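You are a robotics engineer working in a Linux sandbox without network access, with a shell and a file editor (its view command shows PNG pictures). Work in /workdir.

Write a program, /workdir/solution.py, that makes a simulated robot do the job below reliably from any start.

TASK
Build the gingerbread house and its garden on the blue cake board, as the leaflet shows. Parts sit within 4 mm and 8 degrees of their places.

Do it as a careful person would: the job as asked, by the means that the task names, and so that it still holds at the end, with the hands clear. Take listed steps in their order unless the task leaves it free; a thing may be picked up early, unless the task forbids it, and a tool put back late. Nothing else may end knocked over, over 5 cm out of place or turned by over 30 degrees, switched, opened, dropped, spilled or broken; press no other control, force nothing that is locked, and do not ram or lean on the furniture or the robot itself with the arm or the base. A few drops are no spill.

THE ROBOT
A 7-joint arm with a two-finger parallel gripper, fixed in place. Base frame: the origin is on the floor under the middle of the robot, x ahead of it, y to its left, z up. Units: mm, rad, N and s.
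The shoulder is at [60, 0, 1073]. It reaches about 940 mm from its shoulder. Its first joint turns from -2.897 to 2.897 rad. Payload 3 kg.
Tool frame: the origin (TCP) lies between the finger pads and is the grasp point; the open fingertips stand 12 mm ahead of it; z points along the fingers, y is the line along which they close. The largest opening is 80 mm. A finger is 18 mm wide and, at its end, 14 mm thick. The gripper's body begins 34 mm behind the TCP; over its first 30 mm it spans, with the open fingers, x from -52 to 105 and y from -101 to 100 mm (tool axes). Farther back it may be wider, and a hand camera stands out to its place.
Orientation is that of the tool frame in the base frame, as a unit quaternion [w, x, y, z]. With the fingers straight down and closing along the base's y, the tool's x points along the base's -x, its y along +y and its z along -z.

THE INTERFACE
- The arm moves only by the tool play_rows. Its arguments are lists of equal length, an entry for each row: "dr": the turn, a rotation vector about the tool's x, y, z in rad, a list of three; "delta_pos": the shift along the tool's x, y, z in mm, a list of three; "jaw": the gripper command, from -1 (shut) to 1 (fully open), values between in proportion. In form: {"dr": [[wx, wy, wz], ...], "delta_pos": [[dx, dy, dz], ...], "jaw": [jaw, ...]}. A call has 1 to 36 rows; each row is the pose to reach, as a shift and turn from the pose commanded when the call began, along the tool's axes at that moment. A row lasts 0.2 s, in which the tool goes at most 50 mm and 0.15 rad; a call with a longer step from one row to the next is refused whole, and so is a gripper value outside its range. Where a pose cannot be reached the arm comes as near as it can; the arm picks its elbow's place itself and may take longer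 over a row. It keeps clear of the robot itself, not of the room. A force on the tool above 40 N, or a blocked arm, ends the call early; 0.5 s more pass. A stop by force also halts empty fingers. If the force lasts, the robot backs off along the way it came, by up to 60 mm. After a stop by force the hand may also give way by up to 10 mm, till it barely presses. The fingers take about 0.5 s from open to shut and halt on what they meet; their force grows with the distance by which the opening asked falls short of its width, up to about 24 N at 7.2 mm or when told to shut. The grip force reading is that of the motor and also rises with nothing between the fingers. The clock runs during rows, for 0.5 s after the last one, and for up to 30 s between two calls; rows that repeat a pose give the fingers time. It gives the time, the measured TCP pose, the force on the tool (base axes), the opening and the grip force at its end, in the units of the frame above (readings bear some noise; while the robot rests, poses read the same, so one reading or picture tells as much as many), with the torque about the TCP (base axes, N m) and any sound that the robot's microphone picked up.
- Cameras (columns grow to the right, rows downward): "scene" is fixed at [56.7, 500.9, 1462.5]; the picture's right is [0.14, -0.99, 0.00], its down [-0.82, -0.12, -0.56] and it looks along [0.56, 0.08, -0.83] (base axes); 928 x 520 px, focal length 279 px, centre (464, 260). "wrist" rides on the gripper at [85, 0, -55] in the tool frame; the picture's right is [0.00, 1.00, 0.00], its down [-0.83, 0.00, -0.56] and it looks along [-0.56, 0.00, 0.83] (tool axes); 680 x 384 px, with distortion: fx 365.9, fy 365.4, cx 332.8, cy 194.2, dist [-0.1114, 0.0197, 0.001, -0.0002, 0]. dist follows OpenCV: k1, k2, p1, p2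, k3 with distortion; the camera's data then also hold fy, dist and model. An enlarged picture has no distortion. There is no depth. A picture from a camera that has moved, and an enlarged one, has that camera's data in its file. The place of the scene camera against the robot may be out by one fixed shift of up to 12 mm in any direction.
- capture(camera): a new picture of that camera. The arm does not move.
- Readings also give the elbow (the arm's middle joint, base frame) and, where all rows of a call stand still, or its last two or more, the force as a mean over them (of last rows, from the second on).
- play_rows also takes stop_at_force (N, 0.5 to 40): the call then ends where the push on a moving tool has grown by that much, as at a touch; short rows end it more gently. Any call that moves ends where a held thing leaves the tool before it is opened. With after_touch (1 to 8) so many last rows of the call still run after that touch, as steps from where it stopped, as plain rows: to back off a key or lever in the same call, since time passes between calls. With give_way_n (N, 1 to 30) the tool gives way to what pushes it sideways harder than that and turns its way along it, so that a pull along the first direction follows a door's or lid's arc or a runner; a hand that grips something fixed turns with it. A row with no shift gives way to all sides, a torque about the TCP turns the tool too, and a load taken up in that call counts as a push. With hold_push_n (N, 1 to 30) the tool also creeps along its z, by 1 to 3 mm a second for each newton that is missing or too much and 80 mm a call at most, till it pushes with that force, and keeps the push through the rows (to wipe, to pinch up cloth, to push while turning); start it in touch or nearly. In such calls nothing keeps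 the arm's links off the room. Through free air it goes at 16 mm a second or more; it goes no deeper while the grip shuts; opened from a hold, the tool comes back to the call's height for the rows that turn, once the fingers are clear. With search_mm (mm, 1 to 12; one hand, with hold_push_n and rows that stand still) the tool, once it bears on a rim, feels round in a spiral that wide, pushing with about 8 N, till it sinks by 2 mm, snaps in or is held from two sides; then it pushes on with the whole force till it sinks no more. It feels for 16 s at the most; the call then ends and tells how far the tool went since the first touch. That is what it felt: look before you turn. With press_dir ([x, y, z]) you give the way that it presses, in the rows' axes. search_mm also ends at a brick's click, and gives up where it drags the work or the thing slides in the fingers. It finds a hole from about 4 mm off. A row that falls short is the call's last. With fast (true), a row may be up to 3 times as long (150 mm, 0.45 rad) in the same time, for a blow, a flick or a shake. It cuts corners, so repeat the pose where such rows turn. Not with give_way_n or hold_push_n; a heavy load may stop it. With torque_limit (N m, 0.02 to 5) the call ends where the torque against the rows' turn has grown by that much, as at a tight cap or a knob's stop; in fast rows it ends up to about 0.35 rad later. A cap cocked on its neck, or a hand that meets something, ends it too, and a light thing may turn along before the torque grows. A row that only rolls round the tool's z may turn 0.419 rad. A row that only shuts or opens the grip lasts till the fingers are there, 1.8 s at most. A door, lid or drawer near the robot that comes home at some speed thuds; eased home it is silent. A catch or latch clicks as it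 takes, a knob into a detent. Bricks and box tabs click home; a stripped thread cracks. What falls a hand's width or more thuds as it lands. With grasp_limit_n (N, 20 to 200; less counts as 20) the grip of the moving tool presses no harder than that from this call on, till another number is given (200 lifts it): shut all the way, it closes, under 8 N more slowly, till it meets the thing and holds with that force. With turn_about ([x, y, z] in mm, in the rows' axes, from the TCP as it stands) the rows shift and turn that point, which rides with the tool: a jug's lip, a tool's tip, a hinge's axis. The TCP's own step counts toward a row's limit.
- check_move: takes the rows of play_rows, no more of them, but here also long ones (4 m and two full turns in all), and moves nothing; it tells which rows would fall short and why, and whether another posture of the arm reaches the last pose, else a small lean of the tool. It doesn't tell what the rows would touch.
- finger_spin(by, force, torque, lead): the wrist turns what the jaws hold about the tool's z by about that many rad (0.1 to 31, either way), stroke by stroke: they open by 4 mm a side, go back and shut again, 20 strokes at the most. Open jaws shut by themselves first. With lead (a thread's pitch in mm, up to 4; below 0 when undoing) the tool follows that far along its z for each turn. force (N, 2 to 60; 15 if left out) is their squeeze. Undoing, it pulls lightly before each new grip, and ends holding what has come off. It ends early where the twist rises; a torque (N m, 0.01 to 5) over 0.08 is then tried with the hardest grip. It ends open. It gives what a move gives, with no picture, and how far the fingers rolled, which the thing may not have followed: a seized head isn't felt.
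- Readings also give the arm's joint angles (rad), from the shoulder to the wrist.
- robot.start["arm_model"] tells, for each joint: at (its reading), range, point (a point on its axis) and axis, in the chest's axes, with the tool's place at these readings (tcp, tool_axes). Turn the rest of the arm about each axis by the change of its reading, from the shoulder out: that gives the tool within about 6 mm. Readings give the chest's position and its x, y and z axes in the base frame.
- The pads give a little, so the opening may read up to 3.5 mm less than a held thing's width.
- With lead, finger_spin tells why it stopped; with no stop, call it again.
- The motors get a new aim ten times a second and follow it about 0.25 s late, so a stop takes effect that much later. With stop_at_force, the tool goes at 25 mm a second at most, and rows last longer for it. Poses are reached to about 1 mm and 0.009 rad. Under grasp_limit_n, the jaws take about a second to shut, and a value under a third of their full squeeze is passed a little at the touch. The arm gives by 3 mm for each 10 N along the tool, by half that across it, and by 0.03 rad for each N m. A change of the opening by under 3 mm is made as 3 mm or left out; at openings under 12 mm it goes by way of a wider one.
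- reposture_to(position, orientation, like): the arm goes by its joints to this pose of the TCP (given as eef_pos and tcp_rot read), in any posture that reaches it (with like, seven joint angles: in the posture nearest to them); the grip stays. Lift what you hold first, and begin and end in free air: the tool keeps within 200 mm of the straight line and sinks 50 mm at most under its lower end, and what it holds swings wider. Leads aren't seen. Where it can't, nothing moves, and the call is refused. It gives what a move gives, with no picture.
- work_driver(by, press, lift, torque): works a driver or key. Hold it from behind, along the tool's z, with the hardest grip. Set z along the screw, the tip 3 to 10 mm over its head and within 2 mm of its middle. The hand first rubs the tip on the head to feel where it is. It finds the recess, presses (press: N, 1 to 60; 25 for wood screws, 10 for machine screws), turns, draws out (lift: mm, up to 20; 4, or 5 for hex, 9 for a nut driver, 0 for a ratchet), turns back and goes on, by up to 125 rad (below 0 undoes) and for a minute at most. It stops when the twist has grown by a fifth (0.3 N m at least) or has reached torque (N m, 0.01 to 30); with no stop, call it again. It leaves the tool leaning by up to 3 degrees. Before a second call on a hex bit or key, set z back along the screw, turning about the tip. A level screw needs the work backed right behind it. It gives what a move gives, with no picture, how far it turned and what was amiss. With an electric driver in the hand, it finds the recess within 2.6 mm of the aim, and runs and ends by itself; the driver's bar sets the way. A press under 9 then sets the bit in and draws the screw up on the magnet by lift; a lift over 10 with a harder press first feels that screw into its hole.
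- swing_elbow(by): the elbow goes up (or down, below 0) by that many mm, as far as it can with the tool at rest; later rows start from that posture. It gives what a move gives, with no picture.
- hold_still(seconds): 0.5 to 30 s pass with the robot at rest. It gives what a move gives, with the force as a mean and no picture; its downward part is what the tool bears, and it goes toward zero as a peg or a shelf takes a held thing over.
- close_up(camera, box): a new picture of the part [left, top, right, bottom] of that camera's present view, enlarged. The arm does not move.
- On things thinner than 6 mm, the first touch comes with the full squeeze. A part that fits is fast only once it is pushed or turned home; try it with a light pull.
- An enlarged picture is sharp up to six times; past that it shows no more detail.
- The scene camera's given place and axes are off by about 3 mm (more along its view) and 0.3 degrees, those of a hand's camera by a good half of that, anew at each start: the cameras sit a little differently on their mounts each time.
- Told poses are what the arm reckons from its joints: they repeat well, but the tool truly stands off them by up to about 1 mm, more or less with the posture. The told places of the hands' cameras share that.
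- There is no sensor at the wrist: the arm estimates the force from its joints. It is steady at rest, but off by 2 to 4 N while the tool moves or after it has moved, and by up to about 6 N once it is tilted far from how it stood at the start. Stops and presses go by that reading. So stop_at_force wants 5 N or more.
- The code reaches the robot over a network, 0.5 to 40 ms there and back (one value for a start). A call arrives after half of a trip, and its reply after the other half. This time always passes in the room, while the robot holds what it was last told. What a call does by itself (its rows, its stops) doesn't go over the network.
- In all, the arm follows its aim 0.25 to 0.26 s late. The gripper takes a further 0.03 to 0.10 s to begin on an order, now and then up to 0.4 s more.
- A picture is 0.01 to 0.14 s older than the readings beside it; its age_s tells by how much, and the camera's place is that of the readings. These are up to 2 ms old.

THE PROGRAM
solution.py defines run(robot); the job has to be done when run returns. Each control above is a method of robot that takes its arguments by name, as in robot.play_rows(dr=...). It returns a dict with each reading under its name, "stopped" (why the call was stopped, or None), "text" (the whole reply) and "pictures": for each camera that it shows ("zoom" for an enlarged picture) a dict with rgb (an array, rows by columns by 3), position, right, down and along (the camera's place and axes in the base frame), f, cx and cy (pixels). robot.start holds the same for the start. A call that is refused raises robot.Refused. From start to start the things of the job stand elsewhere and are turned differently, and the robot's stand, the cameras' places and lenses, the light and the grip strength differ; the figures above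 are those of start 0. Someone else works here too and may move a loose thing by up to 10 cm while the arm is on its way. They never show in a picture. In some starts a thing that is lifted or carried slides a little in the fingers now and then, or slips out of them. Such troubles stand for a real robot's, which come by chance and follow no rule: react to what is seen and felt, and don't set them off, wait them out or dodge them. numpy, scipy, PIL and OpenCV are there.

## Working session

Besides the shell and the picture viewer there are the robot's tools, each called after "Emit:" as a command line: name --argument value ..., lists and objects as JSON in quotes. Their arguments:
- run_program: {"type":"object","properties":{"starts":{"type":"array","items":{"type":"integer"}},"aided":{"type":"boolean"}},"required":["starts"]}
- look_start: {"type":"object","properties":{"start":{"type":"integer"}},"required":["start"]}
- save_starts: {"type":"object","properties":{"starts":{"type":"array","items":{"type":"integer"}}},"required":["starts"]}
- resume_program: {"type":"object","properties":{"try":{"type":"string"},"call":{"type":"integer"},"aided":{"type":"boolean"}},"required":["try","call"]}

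Start 0 reads:
time_s: 0.0
eef_pos: [-48.8, 382.4, 1053.6]
tcp_rot: [0.0, -0.001, 1.0, -0.001]
force: [0.0, 0.0, 0.0]
torque: [0.0, 0.0, 0.0]
width: 80.0
grasp_force: 0.0
joint angles: [1.346, -0.492, 0.475, 2.56, 0.255, 1.042, 1.639]
elbow: [4.1, -74.0, 1385.9]
chest position: [-0.0, 0.0, 1073.0]
chest axes: [[1.0, 0.0, 0.0], [0.0, 1.0, 0.0], [0.0, 0.0, 1.0]]
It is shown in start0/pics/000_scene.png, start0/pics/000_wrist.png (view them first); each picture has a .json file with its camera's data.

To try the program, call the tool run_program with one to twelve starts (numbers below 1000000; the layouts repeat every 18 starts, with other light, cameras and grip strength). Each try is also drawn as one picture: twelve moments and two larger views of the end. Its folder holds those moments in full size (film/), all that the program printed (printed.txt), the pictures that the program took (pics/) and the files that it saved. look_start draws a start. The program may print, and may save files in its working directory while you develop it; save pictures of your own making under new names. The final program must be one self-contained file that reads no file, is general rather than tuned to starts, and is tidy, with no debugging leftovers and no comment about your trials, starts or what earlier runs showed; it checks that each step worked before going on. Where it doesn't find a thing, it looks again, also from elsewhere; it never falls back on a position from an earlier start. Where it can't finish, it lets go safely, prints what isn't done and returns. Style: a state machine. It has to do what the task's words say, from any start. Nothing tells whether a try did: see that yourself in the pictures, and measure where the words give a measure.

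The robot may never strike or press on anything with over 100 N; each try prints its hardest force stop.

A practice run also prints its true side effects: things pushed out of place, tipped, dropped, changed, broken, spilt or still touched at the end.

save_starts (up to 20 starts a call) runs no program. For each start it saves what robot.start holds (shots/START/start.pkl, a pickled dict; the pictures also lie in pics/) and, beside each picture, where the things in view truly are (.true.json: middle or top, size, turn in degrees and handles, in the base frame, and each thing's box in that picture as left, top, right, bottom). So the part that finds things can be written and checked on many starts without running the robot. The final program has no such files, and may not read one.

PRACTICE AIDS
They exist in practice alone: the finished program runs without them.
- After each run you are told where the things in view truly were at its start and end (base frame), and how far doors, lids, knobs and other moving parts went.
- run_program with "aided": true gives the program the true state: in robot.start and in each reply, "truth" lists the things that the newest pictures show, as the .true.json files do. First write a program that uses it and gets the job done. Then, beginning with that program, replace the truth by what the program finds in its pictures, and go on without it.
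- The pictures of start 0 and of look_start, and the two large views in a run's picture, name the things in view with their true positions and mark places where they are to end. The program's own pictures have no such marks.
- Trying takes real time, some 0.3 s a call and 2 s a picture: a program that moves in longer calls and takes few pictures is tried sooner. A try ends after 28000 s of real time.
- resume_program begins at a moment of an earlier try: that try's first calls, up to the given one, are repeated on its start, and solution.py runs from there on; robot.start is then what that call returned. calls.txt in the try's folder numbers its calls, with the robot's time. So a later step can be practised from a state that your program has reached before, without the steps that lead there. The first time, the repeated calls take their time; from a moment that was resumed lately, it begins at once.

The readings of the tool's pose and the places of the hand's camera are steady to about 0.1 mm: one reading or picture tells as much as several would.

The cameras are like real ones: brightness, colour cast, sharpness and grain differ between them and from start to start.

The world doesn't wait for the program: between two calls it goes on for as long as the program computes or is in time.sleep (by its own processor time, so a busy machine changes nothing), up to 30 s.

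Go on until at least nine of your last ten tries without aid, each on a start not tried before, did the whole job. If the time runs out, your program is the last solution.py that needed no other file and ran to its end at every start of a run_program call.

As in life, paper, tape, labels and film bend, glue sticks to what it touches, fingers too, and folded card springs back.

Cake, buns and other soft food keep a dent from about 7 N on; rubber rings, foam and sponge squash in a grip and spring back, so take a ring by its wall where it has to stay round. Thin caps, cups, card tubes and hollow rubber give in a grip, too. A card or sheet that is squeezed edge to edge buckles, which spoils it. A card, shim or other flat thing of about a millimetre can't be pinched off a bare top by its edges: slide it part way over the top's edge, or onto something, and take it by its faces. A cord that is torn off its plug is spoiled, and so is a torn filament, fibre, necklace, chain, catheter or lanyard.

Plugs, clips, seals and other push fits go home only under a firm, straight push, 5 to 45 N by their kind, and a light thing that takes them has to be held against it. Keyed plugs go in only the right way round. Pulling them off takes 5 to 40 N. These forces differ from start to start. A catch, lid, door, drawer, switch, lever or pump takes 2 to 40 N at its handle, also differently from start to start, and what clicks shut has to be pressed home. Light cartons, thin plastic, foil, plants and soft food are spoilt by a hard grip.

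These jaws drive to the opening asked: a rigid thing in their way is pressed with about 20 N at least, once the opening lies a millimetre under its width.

```bash
cd /workdir; ls -laR . | head -50; cat start0/pics/*.json; nproc; free -g; python3 -V
```

```text
.:
total 16
drwxr-xr-x  4 agent agent 4096 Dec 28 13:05 .
drwxr-xr-x 22 root  root  4096 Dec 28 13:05 ..
drwxr-xr-x  2 agent agent 4096 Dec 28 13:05 pics
drwxr-xr-x  3 agent agent 4096 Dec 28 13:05 start0

./pics:
total 8
drwxr-xr-x 2 agent agent 4096 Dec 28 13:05 .
drwxr-xr-x 4 agent agent 4096 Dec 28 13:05 ..

./start0:
total 12
drwxr-xr-x 3 agent agent 4096 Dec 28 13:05 .
drwxr-xr-x 4 agent agent 4096 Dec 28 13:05 ..
drwxr-xr-x 2 agent agent 4096 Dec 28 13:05 pics

./start0/pics:
total 1040
drwxr-xr-x 2 agent agent   4096 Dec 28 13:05 .
drwxr-xr-x 3 agent agent   4096 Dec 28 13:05 ..
-rw-r--r-- 1 agent agent    194 Jan  1  1970 000_scene.json
-rw-r--r-- 1 agent agent 674319 Jan  1  1970 000_scene.png
-rw-r--r-- 1 agent agent    272 Jan  1  1970 000_wrist.json
-rw-r--r-- 1 agent agent 370064 Jan  1  1970 000_wrist.png
{"position": [56.7, 500.9, 1462.5], "right": [0.1399, -0.9902, 0.0], "down": [-0.8179, -0.1155, -0.5636], "along": [0.558, 0.0788, -0.8261], "f": 278.8, "cx": 464.0, "cy": 260.0, "age_s": 0.096}{"position": [-134.3, 382.7, 1108.4], "right": [-0.0019, 1.0, -0.0009], "down": [0.8259, 0.002, 0.5637], "along": [0.5637, 0.0003, -0.8259], "f": 365.9, "cx": 332.8, "cy": 194.2, "fy": 365.4, "dist": [-0.1114, 0.0197, 0.001, -0.0002, 0], "model": "radial", "age_s": 0.096}2
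               total        used        free      shared  buff/cache   available
Mem:               3           0           3           0           0           3
Swap:              0           0           0
Python 3.13.15
```

View /workdir/start0/pics/000_scene.png

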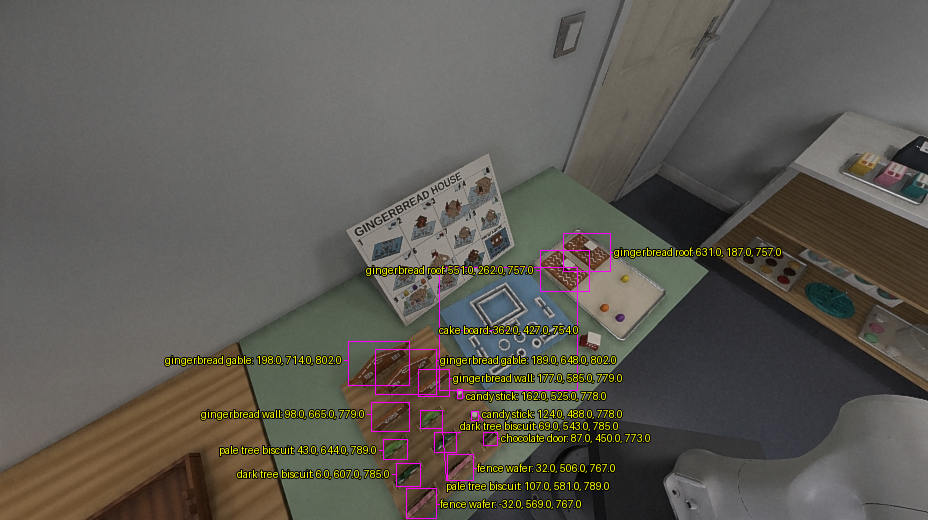

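View /workdir/start0/pics/000_wrist.png

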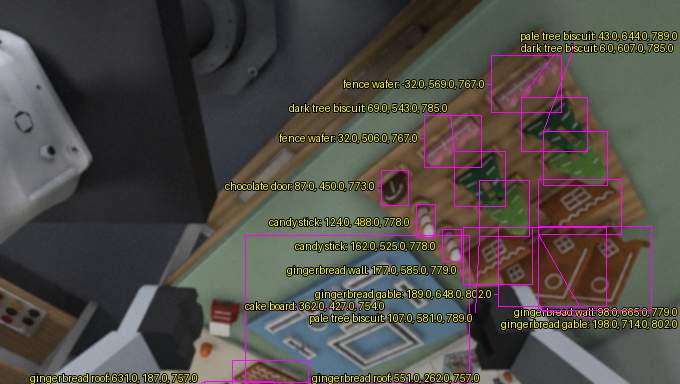

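Emit:
save_starts --starts '[0,1,2,3,4,5,6,7,8,9,10,11,12,13,14,15,16,17]'

```text
shots/0: start.pkl, pics/000_scene.true.json, pics/000_wrist.true.json
shots/1: start.pkl, pics/000_scene.true.json, pics/000_wrist.true.json
shots/2: start.pkl, pics/000_scene.true.json, pics/000_wrist.true.json
shots/3: start.pkl, pics/000_scene.true.json, pics/000_wrist.true.json
shots/4: start.pkl, pics/000_scene.true.json, pics/000_wrist.true.json
shots/5: start.pkl, pics/000_scene.true.json, pics/000_wrist.true.json
shots/6: start.pkl, pics/000_scene.true.json, pics/000_wrist.true.json
shots/7: start.pkl, pics/000_scene.true.json, pics/000_wrist.true.json
shots/8: start.pkl, pics/000_scene.true.json, pics/000_wrist.true.json
shots/9: start.pkl, pics/000_scene.true.json, pics/000_wrist.true.json
shots/10: start.pkl, pics/000_scene.true.json, pics/000_wrist.true.json
shots/11: start.pkl, pics/000_scene.true.json, pics/000_wrist.true.json
shots/12: start.pkl, pics/000_scene.true.json, pics/000_wrist.true.json
shots/13: start.pkl, pics/000_scene.true.json, pics/000_wrist.true.json
shots/14: start.pkl, pics/000_scene.true.json, pics/000_wrist.true.json
shots/15: start.pkl, pics/000_scene.true.json, pics/000_wrist.true.json
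shots/16: start.pkl, pics/000_scene.true.json, pics/000_wrist.true.json
shots/17: start.pkl, pics/000_scene.true.json, pics/000_wrist.true.json
```

```bash
cd /workdir; ls -R shots/0; cat shots/0/pics/000_scene.true.json; echo; python3 -c "
import pickle
d=pickle.load(open('shots/0/start.pkl','rb'))
for k,v in d.items():
    if k=='pictures':
        for c,p in v.items(): print(c,{a:(b.shape if a=='rgb' else b) for a,b in p.items()})
    else: print(k,v)
"; pip list 2>/dev/null
```

```text
shots/0:
pics
start.pkl

shots/0/pics:
000_scene.json
000_scene.png
000_scene.true.json
000_wrist.json
000_wrist.png
000_wrist.true.json
{"time_s": 0.0, "things": [{"name": "cake board", "centre": [362.0, 427.0, 754.0], "size": [290.0, 230.0, 28.0], "yaw": -51.0, "tilt": 0, "foot_top_z": [740.0, 768.0], "box": [439, 267, 577, 390]}, {"name": "gingerbread gable", "centre": [189.0, 648.0, 802.0], "size": [154.0, 7.0, 105.0], "yaw": -45.0, "tilt": 0, "foot_top_z": [750.0, 855.0], "box": [375, 349, 436, 394]}, {"name": "gingerbread wall", "centre": [98.0, 665.0, 779.0], "size": [74.0, 7.0, 58.0], "yaw": -45.0, "tilt": 0, "foot_top_z": [750.0, 808.0], "box": [371, 402, 409, 431]}, {"name": "gingerbread roof", "centre": [551.0, 262.0, 757.0], "size": [83.0, 120.0, 27.0], "yaw": -43.0, "tilt": 0, "foot_top_z": [744.0, 771.0], "box": [540, 250, 589, 291]}, {"name": "dark tree biscuit", "centre": [6.0, 607.0, 785.0], "size": [52.0, 6.0, 70.0], "yaw": -45.0, "tilt": 0, "foot_top_z": [750.0, 820.0], "box": [396, 463, 420, 486]}, {"name": "pale tree biscuit", "centre": [43.0, 644.0, 789.0], "size": [52.0, 6.0, 78.0], "yaw": -45.0, "tilt": 0, "foot_top_z": [750.0, 828.0], "box": [383, 439, 407, 459]}, {"name": "fence wafer", "centre": [-32.0, 569.0, 767.0], "size": [60.0, 7.0, 34.0], "yaw": -45.0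, "tilt": 0, "foot_top_z": [750.0, 784.0], "box": [406, 488, 436, 518]}, {"name": "candy stick", "centre": [124.0, 488.0, 778.0], "size": [12.0, 12.0, 56.0], "yaw": -45.0, "tilt": 0, "foot_top_z": [750.0, 806.0], "box": [471, 411, 478, 420]}, {"name": "gingerbread gable", "centre": [198.0, 714.0, 802.0], "size": [154.0, 7.0, 105.0], "yaw": -45.0, "tilt": 0, "foot_top_z": [750.0, 855.0], "box": [348, 341, 409, 385]}, {"name": "gingerbread wall", "centre": [177.0, 585.0, 779.0], "size": [74.0, 7.0, 58.0], "yaw": -45.0, "tilt": 0, "foot_top_z": [750.0, 808.0], "box": [418, 369, 449, 396]}, {"name": "gingerbread roof", "centre": [631.0, 187.0, 757.0], "size": [83.0, 120.0, 27.0], "yaw": -43.0, "tilt": 0, "foot_top_z": [744.0, 771.0], "box": [563, 233, 610, 271]}, {"name": "dark tree biscuit", "centre": [69.0, 543.0, 785.0], "size": [52.0, 6.0, 70.0], "yaw": -45.0, "tilt": 0, "foot_top_z": [750.0, 820.0], "box": [434, 432, 456, 452]}, {"name": "pale tree biscuit", "centre": [107.0, 581.0, 789.0], "size": [52.0, 6.0, 78.0], "yaw": -45.0, "tilt": 0, "foot_top_z": [750.0, 828.0], "box": [420, 410, 442, 428]}, {"name": "fence wafer", "centre": [32.0, 506.0, 767.0], "size": [60.0, 7.0, 34.0], "yaw": -45.0, "tilt": 0, "foot_top_z": [750.0, 784.0], "box": [447, 454, 473, 480]}, {"name": "candy stick", "centre": [162.0, 525.0, 778.0], "size": [12.0, 12.0, 56.0], "yaw": -45.0, "tilt": 0, "foot_top_z": [750.0, 806.0], "box": [457, 389, 462, 398]}, {"name": "chocolate door", "centre": [87.0, 450.0, 773.0], "size": [30.0, 7.0, 47.0], "yaw": -45.0, "tilt": 0, "foot_top_z": [750.0, 797.0], "box": [483, 432, 497, 445]}]}
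stopped None
text time_s: 0.0
eef_pos: [-48.8, 382.4, 1053.6]
tcp_rot: [0.0, -0.001, 1.0, -0.001]
force: [0.0, 0.0, 0.0]
torque: [0.0, 0.0, 0.0]
width: 80.0
grasp_force: 0.0
joint angles: [1.346, -0.492, 0.475, 2.56, 0.255, 1.042, 1.639]
elbow: [4.1, -74.0, 1385.9]
chest position: [-0.0, 0.0, 1073.0]
chest axes: [[1.0, 0.0, 0.0], [0.0, 1.0, 0.0], [0.0, 0.0, 1.0]]
time_s 0.0
eef_pos [-48.8, 382.4, 1053.6]
tcp_rot [0.0, -0.001, 1.0, -0.001]
force [0.0, 0.0, 0.0]
torque [0.0, 0.0, 0.0]
width 80.0
grasp_force 0.0
joint angles [1.346, -0.492, 0.475, 2.56, 0.255, 1.042, 1.639]
elbow [4.1, -74.0, 1385.9]
chest position [-0.0, 0.0, 1073.0]
chest axes [[1.0, 0.0, 0.0], [0.0, 1.0, 0.0], [0.0, 0.0, 1.0]]
scene {'position': array([  56.7,  500.9, 1462.5]), 'right': array([ 0.1399, -0.9902,  0.    ]), 'down': array([-0.8179, -0.1155, -0.5636]), 'along': array([ 0.558 ,  0.0788, -0.8261]), 'f': 278.8, 'cx': 464.0, 'cy': 260.0, 'age_s': 0.096, 'rgb': (520, 928, 3)}
wrist {'position': array([-134.3,  382.7, 1108.4]), 'right': array([-1.9e-03,  1.0e+00, -9.0e-04]), 'down': array([0.8259, 0.002 , 0.5637]), 'along': array([ 5.637e-01,  3.000e-04, -8.259e-01]), 'f': 365.9, 'cx': 332.8, 'cy': 194.2, 'fy': 365.4, 'dist': array([-0.1114,  0.0197,  0.001 , -0.0002,  0.    ]), 'model': 'radial', 'age_s': 0.096, 'rgb': (384, 680, 3)}
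arm_model {'at': [1.34547, -0.49253, 0.47543, 2.56075, 0.25464, 1.04161, 1.63904], 'range': [[-2.86234, 2.86234], [-1.72788, 1.72788], [-2.86234, 2.86234], [0.10472, 3.03687], [-2.86234, 2.86234], [-0.57596, 3.12414], [-3.64774, 2.07694]], 'point': [[60.0, 0.0, 0.0], [60.0, 0.0, 0.0], [26.6, -145.6, 278.4], [4.2, -74.2, 313.1], [-42.4, 295.1, 187.7], [-42.4, 295.1, 187.7], [-48.6, 382.7, 80.6]], 'axis': [[0.0, 0.0, 1.0], [-0.9747, 0.2235, 0.0], [-0.1057, -0.4609, 0.8811], [-0.9567, -0.1944, -0.2164], [-0.0604, 0.8604, -0.506], [-0.9976, -0.0695, 0.0008], [-0.0007, -0.0014, -1.0]], 'slides': [False, False, False, False, False, False, False], 'tcp': [-48.7, 382.5, -19.4], 'tool_axes': [[-1.0, -0.0014, 0.0007], [-0.0014, 1.0, -0.0014], [-0.0007, -0.0014, -1.0]]}
```

```bash
cd /workdir; python3 -c "
import json,pickle
for s in range(18):
    t=json.load(open(f'shots/{s}/pics/000_scene.true.json'))['things']
    d=pickle.load(open(f'shots/{s}/start.pkl','rb'))
    print('START',s,d['eef_pos'],d['tcp_rot'],d['pictures']['scene']['position'],d['pictures']['scene']['along'],d['pictures']['scene']['f'],d['pictures']['wrist']['f'], d['chest position'])
    for x in sorted(t,key=lambda x:x['name']): print('   ',x['name'],x['centre'],x['size'],x['yaw'],x['foot_top_z'])
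" | head -120; python3 -c "
import numpy,scipy,cv2,PIL;print(numpy.__version__,scipy.__version__,cv2.__version__,PIL.__version__)"
```

```text
START 0 [-48.8, 382.4, 1053.6] [0.0, -0.001, 1.0, -0.001] [  56.7  500.9 1462.5] [ 0.558   0.0788 -0.8261] 278.8 365.9 [-0.0, 0.0, 1073.0]
    cake board [362.0, 427.0, 754.0] [290.0, 230.0, 28.0] -51.0 [740.0, 768.0]
    candy stick [124.0, 488.0, 778.0] [12.0, 12.0, 56.0] -45.0 [750.0, 806.0]
    candy stick [162.0, 525.0, 778.0] [12.0, 12.0, 56.0] -45.0 [750.0, 806.0]
    chocolate door [87.0, 450.0, 773.0] [30.0, 7.0, 47.0] -45.0 [750.0, 797.0]
    dark tree biscuit [6.0, 607.0, 785.0] [52.0, 6.0, 70.0] -45.0 [750.0, 820.0]
    dark tree biscuit [69.0, 543.0, 785.0] [52.0, 6.0, 70.0] -45.0 [750.0, 820.0]
    fence wafer [-32.0, 569.0, 767.0] [60.0, 7.0, 34.0] -45.0 [750.0, 784.0]
    fence wafer [32.0, 506.0, 767.0] [60.0, 7.0, 34.0] -45.0 [750.0, 784.0]
    gingerbread gable [189.0, 648.0, 802.0] [154.0, 7.0, 105.0] -45.0 [750.0, 855.0]
    gingerbread gable [198.0, 714.0, 802.0] [154.0, 7.0, 105.0] -45.0 [750.0, 855.0]
    gingerbread roof [551.0, 262.0, 757.0] [83.0, 120.0, 27.0] -43.0 [744.0, 771.0]
    gingerbread roof [631.0, 187.0, 757.0] [83.0, 120.0, 27.0] -43.0 [744.0, 771.0]
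    gingerbread wall [98.0, 665.0, 779.0] [74.0, 7.0, 58.0] -45.0 [750.0, 808.0]
    gingerbread wall [177.0, 585.0, 779.0] [74.0, 7.0, 58.0] -45.0 [750.0, 808.0]
    pale tree biscuit [43.0, 644.0, 789.0] [52.0, 6.0, 78.0] -45.0 [750.0, 828.0]
    pale tree biscuit [107.0, 581.0, 789.0] [52.0, 6.0, 78.0] -45.0 [750.0, 828.0]
START 1 [404.2, 267.8, 1052.9] [-0.001, -0.001, 1.0, 0.0] [  53.5  643.3 1463.1] [ 0.2924 -0.5524 -0.7806] 317.1 365.9 [0.0, -0.1, 1072.9]
    cake board [573.0, 422.0, 754.0] [290.0, 230.0, 28.0] -43.0 [740.0, 768.0]
    candy stick [339.0, 485.0, 778.0] [12.0, 12.0, 56.0] -44.0 [750.0, 806.0]
    candy stick [375.0, 524.0, 778.0] [12.0, 12.0, 56.0] -44.0 [750.0, 806.0]
    chocolate door [302.0, 447.0, 773.0] [30.0, 7.0, 47.0] -44.0 [750.0, 797.0]
    dark tree biscuit [217.0, 601.0, 785.0] [52.0, 6.0, 70.0] -44.0 [750.0, 820.0]
    dark tree biscuit [282.0, 539.0, 785.0] [52.0, 6.0, 70.0] -44.0 [750.0, 820.0]
    fence wafer [180.0, 563.0, 767.0] [60.0, 7.0, 34.0] -44.0 [750.0, 784.0]
    fence wafer [246.0, 501.0, 767.0] [60.0, 7.0, 34.0] -44.0 [750.0, 784.0]
    gingerbread gable [399.0, 647.0, 802.0] [154.0, 7.0, 105.0] -44.0 [750.0, 855.0]
    gingerbread gable [407.0, 713.0, 802.0] [154.0, 7.0, 105.0] -44.0 [750.0, 855.0]
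    gingerbread roof [779.0, 256.0, 757.0] [83.0, 120.0, 27.0] -52.0 [744.0, 771.0]
    gingerbread roof [847.0, 170.0, 757.0] [83.0, 120.0, 27.0] -52.0 [744.0, 771.0]
    gingerbread wall [308.0, 661.0, 779.0] [74.0, 7.0, 58.0] -44.0 [750.0, 808.0]
    gingerbread wall [389.0, 584.0, 779.0] [74.0, 7.0, 58.0] -44.0 [750.0, 808.0]
    pale tree biscuit [254.0, 640.0, 789.0] [52.0, 6.0, 78.0] -44.0 [750.0, 828.0]
    pale tree biscuit [319.0, 577.0, 789.0] [52.0, 6.0, 78.0] -44.0 [750.0, 828.0]
START 2 [343.2, 442.4, 1072.3] [-0.001, 0.001, 1.0, -0.001] [ 221.6 -490.7 1465. ] [ 0.1318  0.7739 -0.6194] 389.7 365.9 [0.0, 0.1, 1072.9]
    cake board [502.0, 350.0, 754.0] [290.0, 230.0, 28.0] -53.0 [740.0, 768.0]
    candy stick [259.0, 420.0, 778.0] [12.0, 12.0, 56.0] -48.0 [750.0, 806.0]
    candy stick [298.0, 456.0, 778.0] [12.0, 12.0, 56.0] -48.0 [750.0, 806.0]
    chocolate door [219.0, 384.0, 773.0] [30.0, 7.0, 47.0] -48.0 [750.0, 797.0]
    dark tree biscuit [145.0, 544.0, 785.0] [52.0, 6.0, 70.0] -48.0 [750.0, 820.0]
    dark tree biscuit [206.0, 478.0, 785.0] [52.0, 6.0, 70.0] -48.0 [750.0, 820.0]
    fence wafer [106.0, 508.0, 767.0] [60.0, 7.0, 34.0] -48.0 [750.0, 784.0]
    fence wafer [167.0, 442.0, 767.0] [60.0, 7.0, 34.0] -48.0 [750.0, 784.0]
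    gingerbread gable [330.0, 578.0, 802.0] [154.0, 7.0, 105.0] -48.0 [750.0, 855.0]
    gingerbread gable [342.0, 643.0, 802.0] [154.0, 7.0, 105.0] -48.0 [750.0, 855.0]
    gingerbread roof [718.0, 219.0, 757.0] [83.0, 120.0, 27.0] -43.0 [744.0, 771.0]
    gingerbread roof [798.0, 144.0, 757.0] [83.0, 120.0, 27.0] -43.0 [744.0, 771.0]
    gingerbread wall [239.0, 598.0, 779.0] [74.0, 7.0, 58.0] -48.0 [750.0, 808.0]
    gingerbread wall [315.0, 515.0, 779.0] [74.0, 7.0, 58.0] -48.0 [750.0, 808.0]
    pale tree biscuit [184.0, 580.0, 789.0] [52.0, 6.0, 78.0] -48.0 [750.0, 828.0]
    pale tree biscuit [245.0, 513.0, 789.0] [52.0, 6.0, 78.0] -48.0 [750.0, 828.0]
START 3 [79.0, 505.1, 1003.5] [0.0, 0.001, 1.0, -0.001] [ 395.   647.1 1301.8] [-0.41   -0.2439 -0.8789] 278.8 365.9 [-0.1, 0.1, 1073.1]
    cake board [477.0, 347.0, 754.0] [290.0, 230.0, 28.0] -44.0 [740.0, 768.0]
    candy stick [263.0, 431.0, 778.0] [12.0, 12.0, 56.0] -44.0 [750.0, 806.0]
    candy stick [300.0, 469.0, 778.0] [12.0, 12.0, 56.0] -44.0 [750.0, 806.0]
    chocolate door [226.0, 393.0, 773.0] [30.0, 7.0, 47.0] -44.0 [750.0, 797.0]
    dark tree biscuit [142.0, 548.0, 785.0] [52.0, 6.0, 70.0] -44.0 [750.0, 820.0]
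    dark tree biscuit [207.0, 485.0, 785.0] [52.0, 6.0, 70.0] -44.0 [750.0, 820.0]
    fence wafer [105.0, 510.0, 767.0] [60.0, 7.0, 34.0] -44.0 [750.0, 784.0]
    fence wafer [170.0, 447.0, 767.0] [60.0, 7.0, 34.0] -44.0 [750.0, 784.0]
    gingerbread gable [325.0, 592.0, 802.0] [154.0, 7.0, 105.0] -44.0 [750.0, 855.0]
    gingerbread gable [333.0, 658.0, 802.0] [154.0, 7.0, 105.0] -44.0 [750.0, 855.0]
    gingerbread roof [706.0, 198.0, 757.0] [83.0, 120.0, 27.0] -50.0 [744.0, 771.0]
    gingerbread roof [777.0, 114.0, 757.0] [83.0, 120.0, 27.0] -50.0 [744.0, 771.0]
    gingerbread wall [233.0, 607.0, 779.0] [74.0, 7.0, 58.0] -44.0 [750.0, 808.0]
    gingerbread wall [314.0, 529.0, 779.0] [74.0, 7.0, 58.0] -44.0 [750.0, 808.0]
    pale tree biscuit [179.0, 586.0, 789.0] [52.0, 6.0, 78.0] -44.0 [750.0, 828.0]
    pale tree biscuit [244.0, 523.0, 789.0] [52.0, 6.0, 78.0] -44.0 [750.0, 828.0]
START 4 [415.3, 257.6, 1059.7] [0.0, 0.0, 1.0, 0.0] [ 395.5  645.3 1462.3] [-0.3763 -0.3886 -0.8411] 311.4 365.9 [0.0, -0.2, 1072.9]
    cake board [397.0, 374.0, 754.0] [290.0, 230.0, 28.0] -44.0 [740.0, 768.0]
    candy stick [185.0, 507.0, 778.0] [12.0, 12.0, 56.0] -49.0 [750.0, 806.0]
    candy stick [225.0, 541.0, 778.0] [12.0, 12.0, 56.0] -49.0 [750.0, 806.0]
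    chocolate door [144.0, 472.0, 773.0] [30.0, 7.0, 47.0] -49.0 [750.0, 797.0]
    dark tree biscuit [74.0, 634.0, 785.0] [52.0, 6.0, 70.0] -49.0 [750.0, 820.0]
    dark tree biscuit [133.0, 566.0, 785.0] [52.0, 6.0, 70.0] -49.0 [750.0, 820.0]
    fence wafer [34.0, 599.0, 767.0] [60.0, 7.0, 34.0] -49.0 [750.0, 784.0]
    fence wafer [93.0, 531.0, 767.0] [60.0, 7.0, 34.0] -49.0 [750.0, 784.0]
    gingerbread gable [260.0, 662.0, 802.0] [154.0, 7.0, 105.0] -49.0 [750.0, 855.0]
    gingerbread gable [274.0, 727.0, 802.0] [154.0, 7.0, 105.0] -49.0 [750.0, 855.0]
    gingerbread roof [647.0, 283.0, 757.0] [83.0, 120.0, 27.0] -43.0 [744.0, 771.0]
    gingerbread roof [727.0, 208.0, 757.0] [83.0, 120.0, 27.0] -43.0 [744.0, 771.0]
    gingerbread wall [170.0, 685.0, 779.0] [74.0, 7.0, 58.0] -49.0 [750.0, 808.0]
    gingerbread wall [244.0, 600.0, 779.0] [74.0, 7.0, 58.0] -49.0 [750.0, 808.0]
    pale tree biscuit [114.0, 668.0, 789.0] [52.0, 6.0, 78.0] -49.0 [750.0, 828.0]
    pale tree biscuit [173.0, 600.0, 789.0] [52.0, 6.0, 78.0] -49.0 [750.0, 828.0]
START 5 [350.8, 436.6, 1029.9] [0.0, 0.0, 1.0, 0.0] [ 402.3 -639.5 1467.1] [ 0.1951  0.8756 -0.442 ] 373.2 365.9 [0.2, -0.0, 1072.9]
    cake board [506.0, 340.0, 754.0] [290.0, 230.0, 28.0] -39.0 [740.0, 768.0]
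    candy stick [266.0, 417.0, 778.0] [12.0, 12.0, 56.0] -45.0 [750.0, 806.0]
    candy stick [303.0, 455.0, 778.0] [12.0, 12.0, 56.0] -45.0 [750.0, 806.0]
    chocolate door [228.0, 380.0, 773.0] [30.0, 7.0, 47.0] -45.0 [750.0, 797.0]
    dark tree biscuit [147.0, 536.0, 785.0] [52.0, 6.0, 70.0] -45.0 [750.0, 820.0]
    dark tree biscuit [211.0, 472.0, 785.0] [52.0, 6.0, 70.0] -45.0 [750.0, 820.0]
    fence wafer [110.0, 499.0, 767.0] [60.0, 7.0, 34.0] -45.0 [750.0, 784.0]
    fence wafer [173.0, 435.0, 767.0] [60.0, 7.0, 34.0] -45.0 [750.0, 784.0]
    gingerbread gable [330.0, 578.0, 802.0] [154.0, 7.0, 105.0] -45.0 [750.0, 855.0]
    gingerbread gable [339.0, 643.0, 802.0] [154.0, 7.0, 105.0] -45.0 [750.0, 855.0]
    gingerbread roof [710.0, 194.0, 757.0] [83.0, 120.0, 27.0] -48.0 [744.0, 771.0]
    gingerbread roof [783.0, 112.0, 757.0] [83.0, 120.0, 27.0] -48.0 [744.0, 771.0]
    gingerbread wall [239.0, 594.0, 779.0] [74.0, 7.0, 58.0] -45.0 [750.0, 808.0]
    gingerbread wall [318.0, 515.0, 779.0] [74.0, 7.0, 58.0] -45.0 [750.0, 808.0]
    pale tree biscuit [185.0, 573.0, 789.0] [52.0, 6.0, 78.0] -45.0 [750.0, 828.0]
    pale tree biscuit [248.0, 510.0, 789.0] [52.0, 6.0, 78.0] -45.0 [750.0, 828.0]
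START 6 [114.5, 461.7, 1022.2] [0.0, 0.0, 1.0, 0.0] [ 400.7  647.2 1460.8] [ 0.0556 -0.2305 -0.9715] 412.4 365.9 [-0.1, 0.0, 1073.0]
    cake board [476.0, 472.0, 754.0] [290.0, 230.0, 28.0] -47.0 [740.0, 768.0]
    candy stick [276.0, 576.0, 778.0] [12.0, 12.0, 56.0] -42.0 [750.0, 806.0]
    candy stick [311.0, 615.0, 778.0] [12.0, 12.0, 56.0] -42.0 [750.0, 806.0]
    chocolate door [241.0, 536.0, 773.0] [30.0, 7.0, 47.0] -42.0 [750.0, 797.0]
    dark tree biscuit [151.0, 687.0, 785.0] [52.0, 6.0, 70.0] -42.0 [750.0, 820.0]
    dark tree biscuit [218.0, 628.0, 785.0] [52.0, 6.0, 70.0] -42.0 [750.0, 820.0]
    fence wafer [115.0, 648.0, 767.0] [60.0, 7.0, 34.0] -42.0 [750.0, 784.0]
    fence wafer [183.0, 588.0, 767.0] [60.0, 7.0, 34.0] -42.0 [750.0, 784.0]
    gingerbread gable [331.0, 740.0, 802.0] [154.0, 7.0, 105.0] -42.0 [750.0, 855.0]
    gingerbread gable [336.0, 806.0, 802.0] [154.0, 7.0, 105.0] -42.0 [750.0, 855.0]
    gingerbread roof [708.0, 345.0, 757.0] [83.0, 120.0, 27.0] -42.0 [744.0, 771.0]
    gingerbread roof [789.0, 270.0, 757.0] [83.0, 120.0, 27.0] -42.0 [744.0, 771.0]
    gingerbread wall [239.0, 751.0, 779.0] [74.0, 7.0, 58.0] -42.0 [750.0, 808.0]
    gingerbread wall [323.0, 676.0, 779.0] [74.0, 7.0, 58.0] -42.0 [750.0, 808.0]
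    pale tree biscuit [186.0, 727.0, 789.0] [52.0, 6.0, 78.0] -42.0 [750.0, 828.0]
    pale tree biscuit [253.0, 667.0, 789.0] [52.0, 6.0, 78.0] -42.0 [750.0, 828.0]
START 7 [448.3, 203.1, 1034.1] [0.0, 0.0, 1.0, 0.0] [  58.2  503.4 1304.3] [ 0.6817  0.2837 -0.6744] 278.8 365.9 [-0.1, 0.0, 1073.0]
2.3.5 1.16.1 4.12.0 12.3.0Traceback (most recent call last):
  File "<string>", line 7, in <module>
    for x in sorted(t,key=lambda x:x['name']): print('   ',x['name'],x['centre'],x['size'],x['yaw'],x['foot_top_z'])
                                               ~~~~~^^^^^^^^^^^^^^^^^^^^^^^^^^^^^^^^^^^^^^^^^^^^^^^^^^^^^^^^^^^^^^^^
BrokenPipeError: [Errno 32] Broken pipe
```

```bash
cd /workdir; python3 -c "
import pickle,numpy as np,cv2
for part in range(3):
    ims=[]
    for s in range(part*6,part*6+6):
        d=pickle.load(open(f'shots/{s}/start.pkl','rb'))
        im=d['pictures']['scene']['rgb'][:,:,::-1].copy()
        cv2.putText(im,str(s),(10,40),0,1.2,(0,255,255),2)
        ims.append(im)
    cv2.imwrite(f'm{part}.png',np.vstack([np.hstack(ims[i:i+2]) for i in (0,2,4)]))
"
```

```text
(no output)
```

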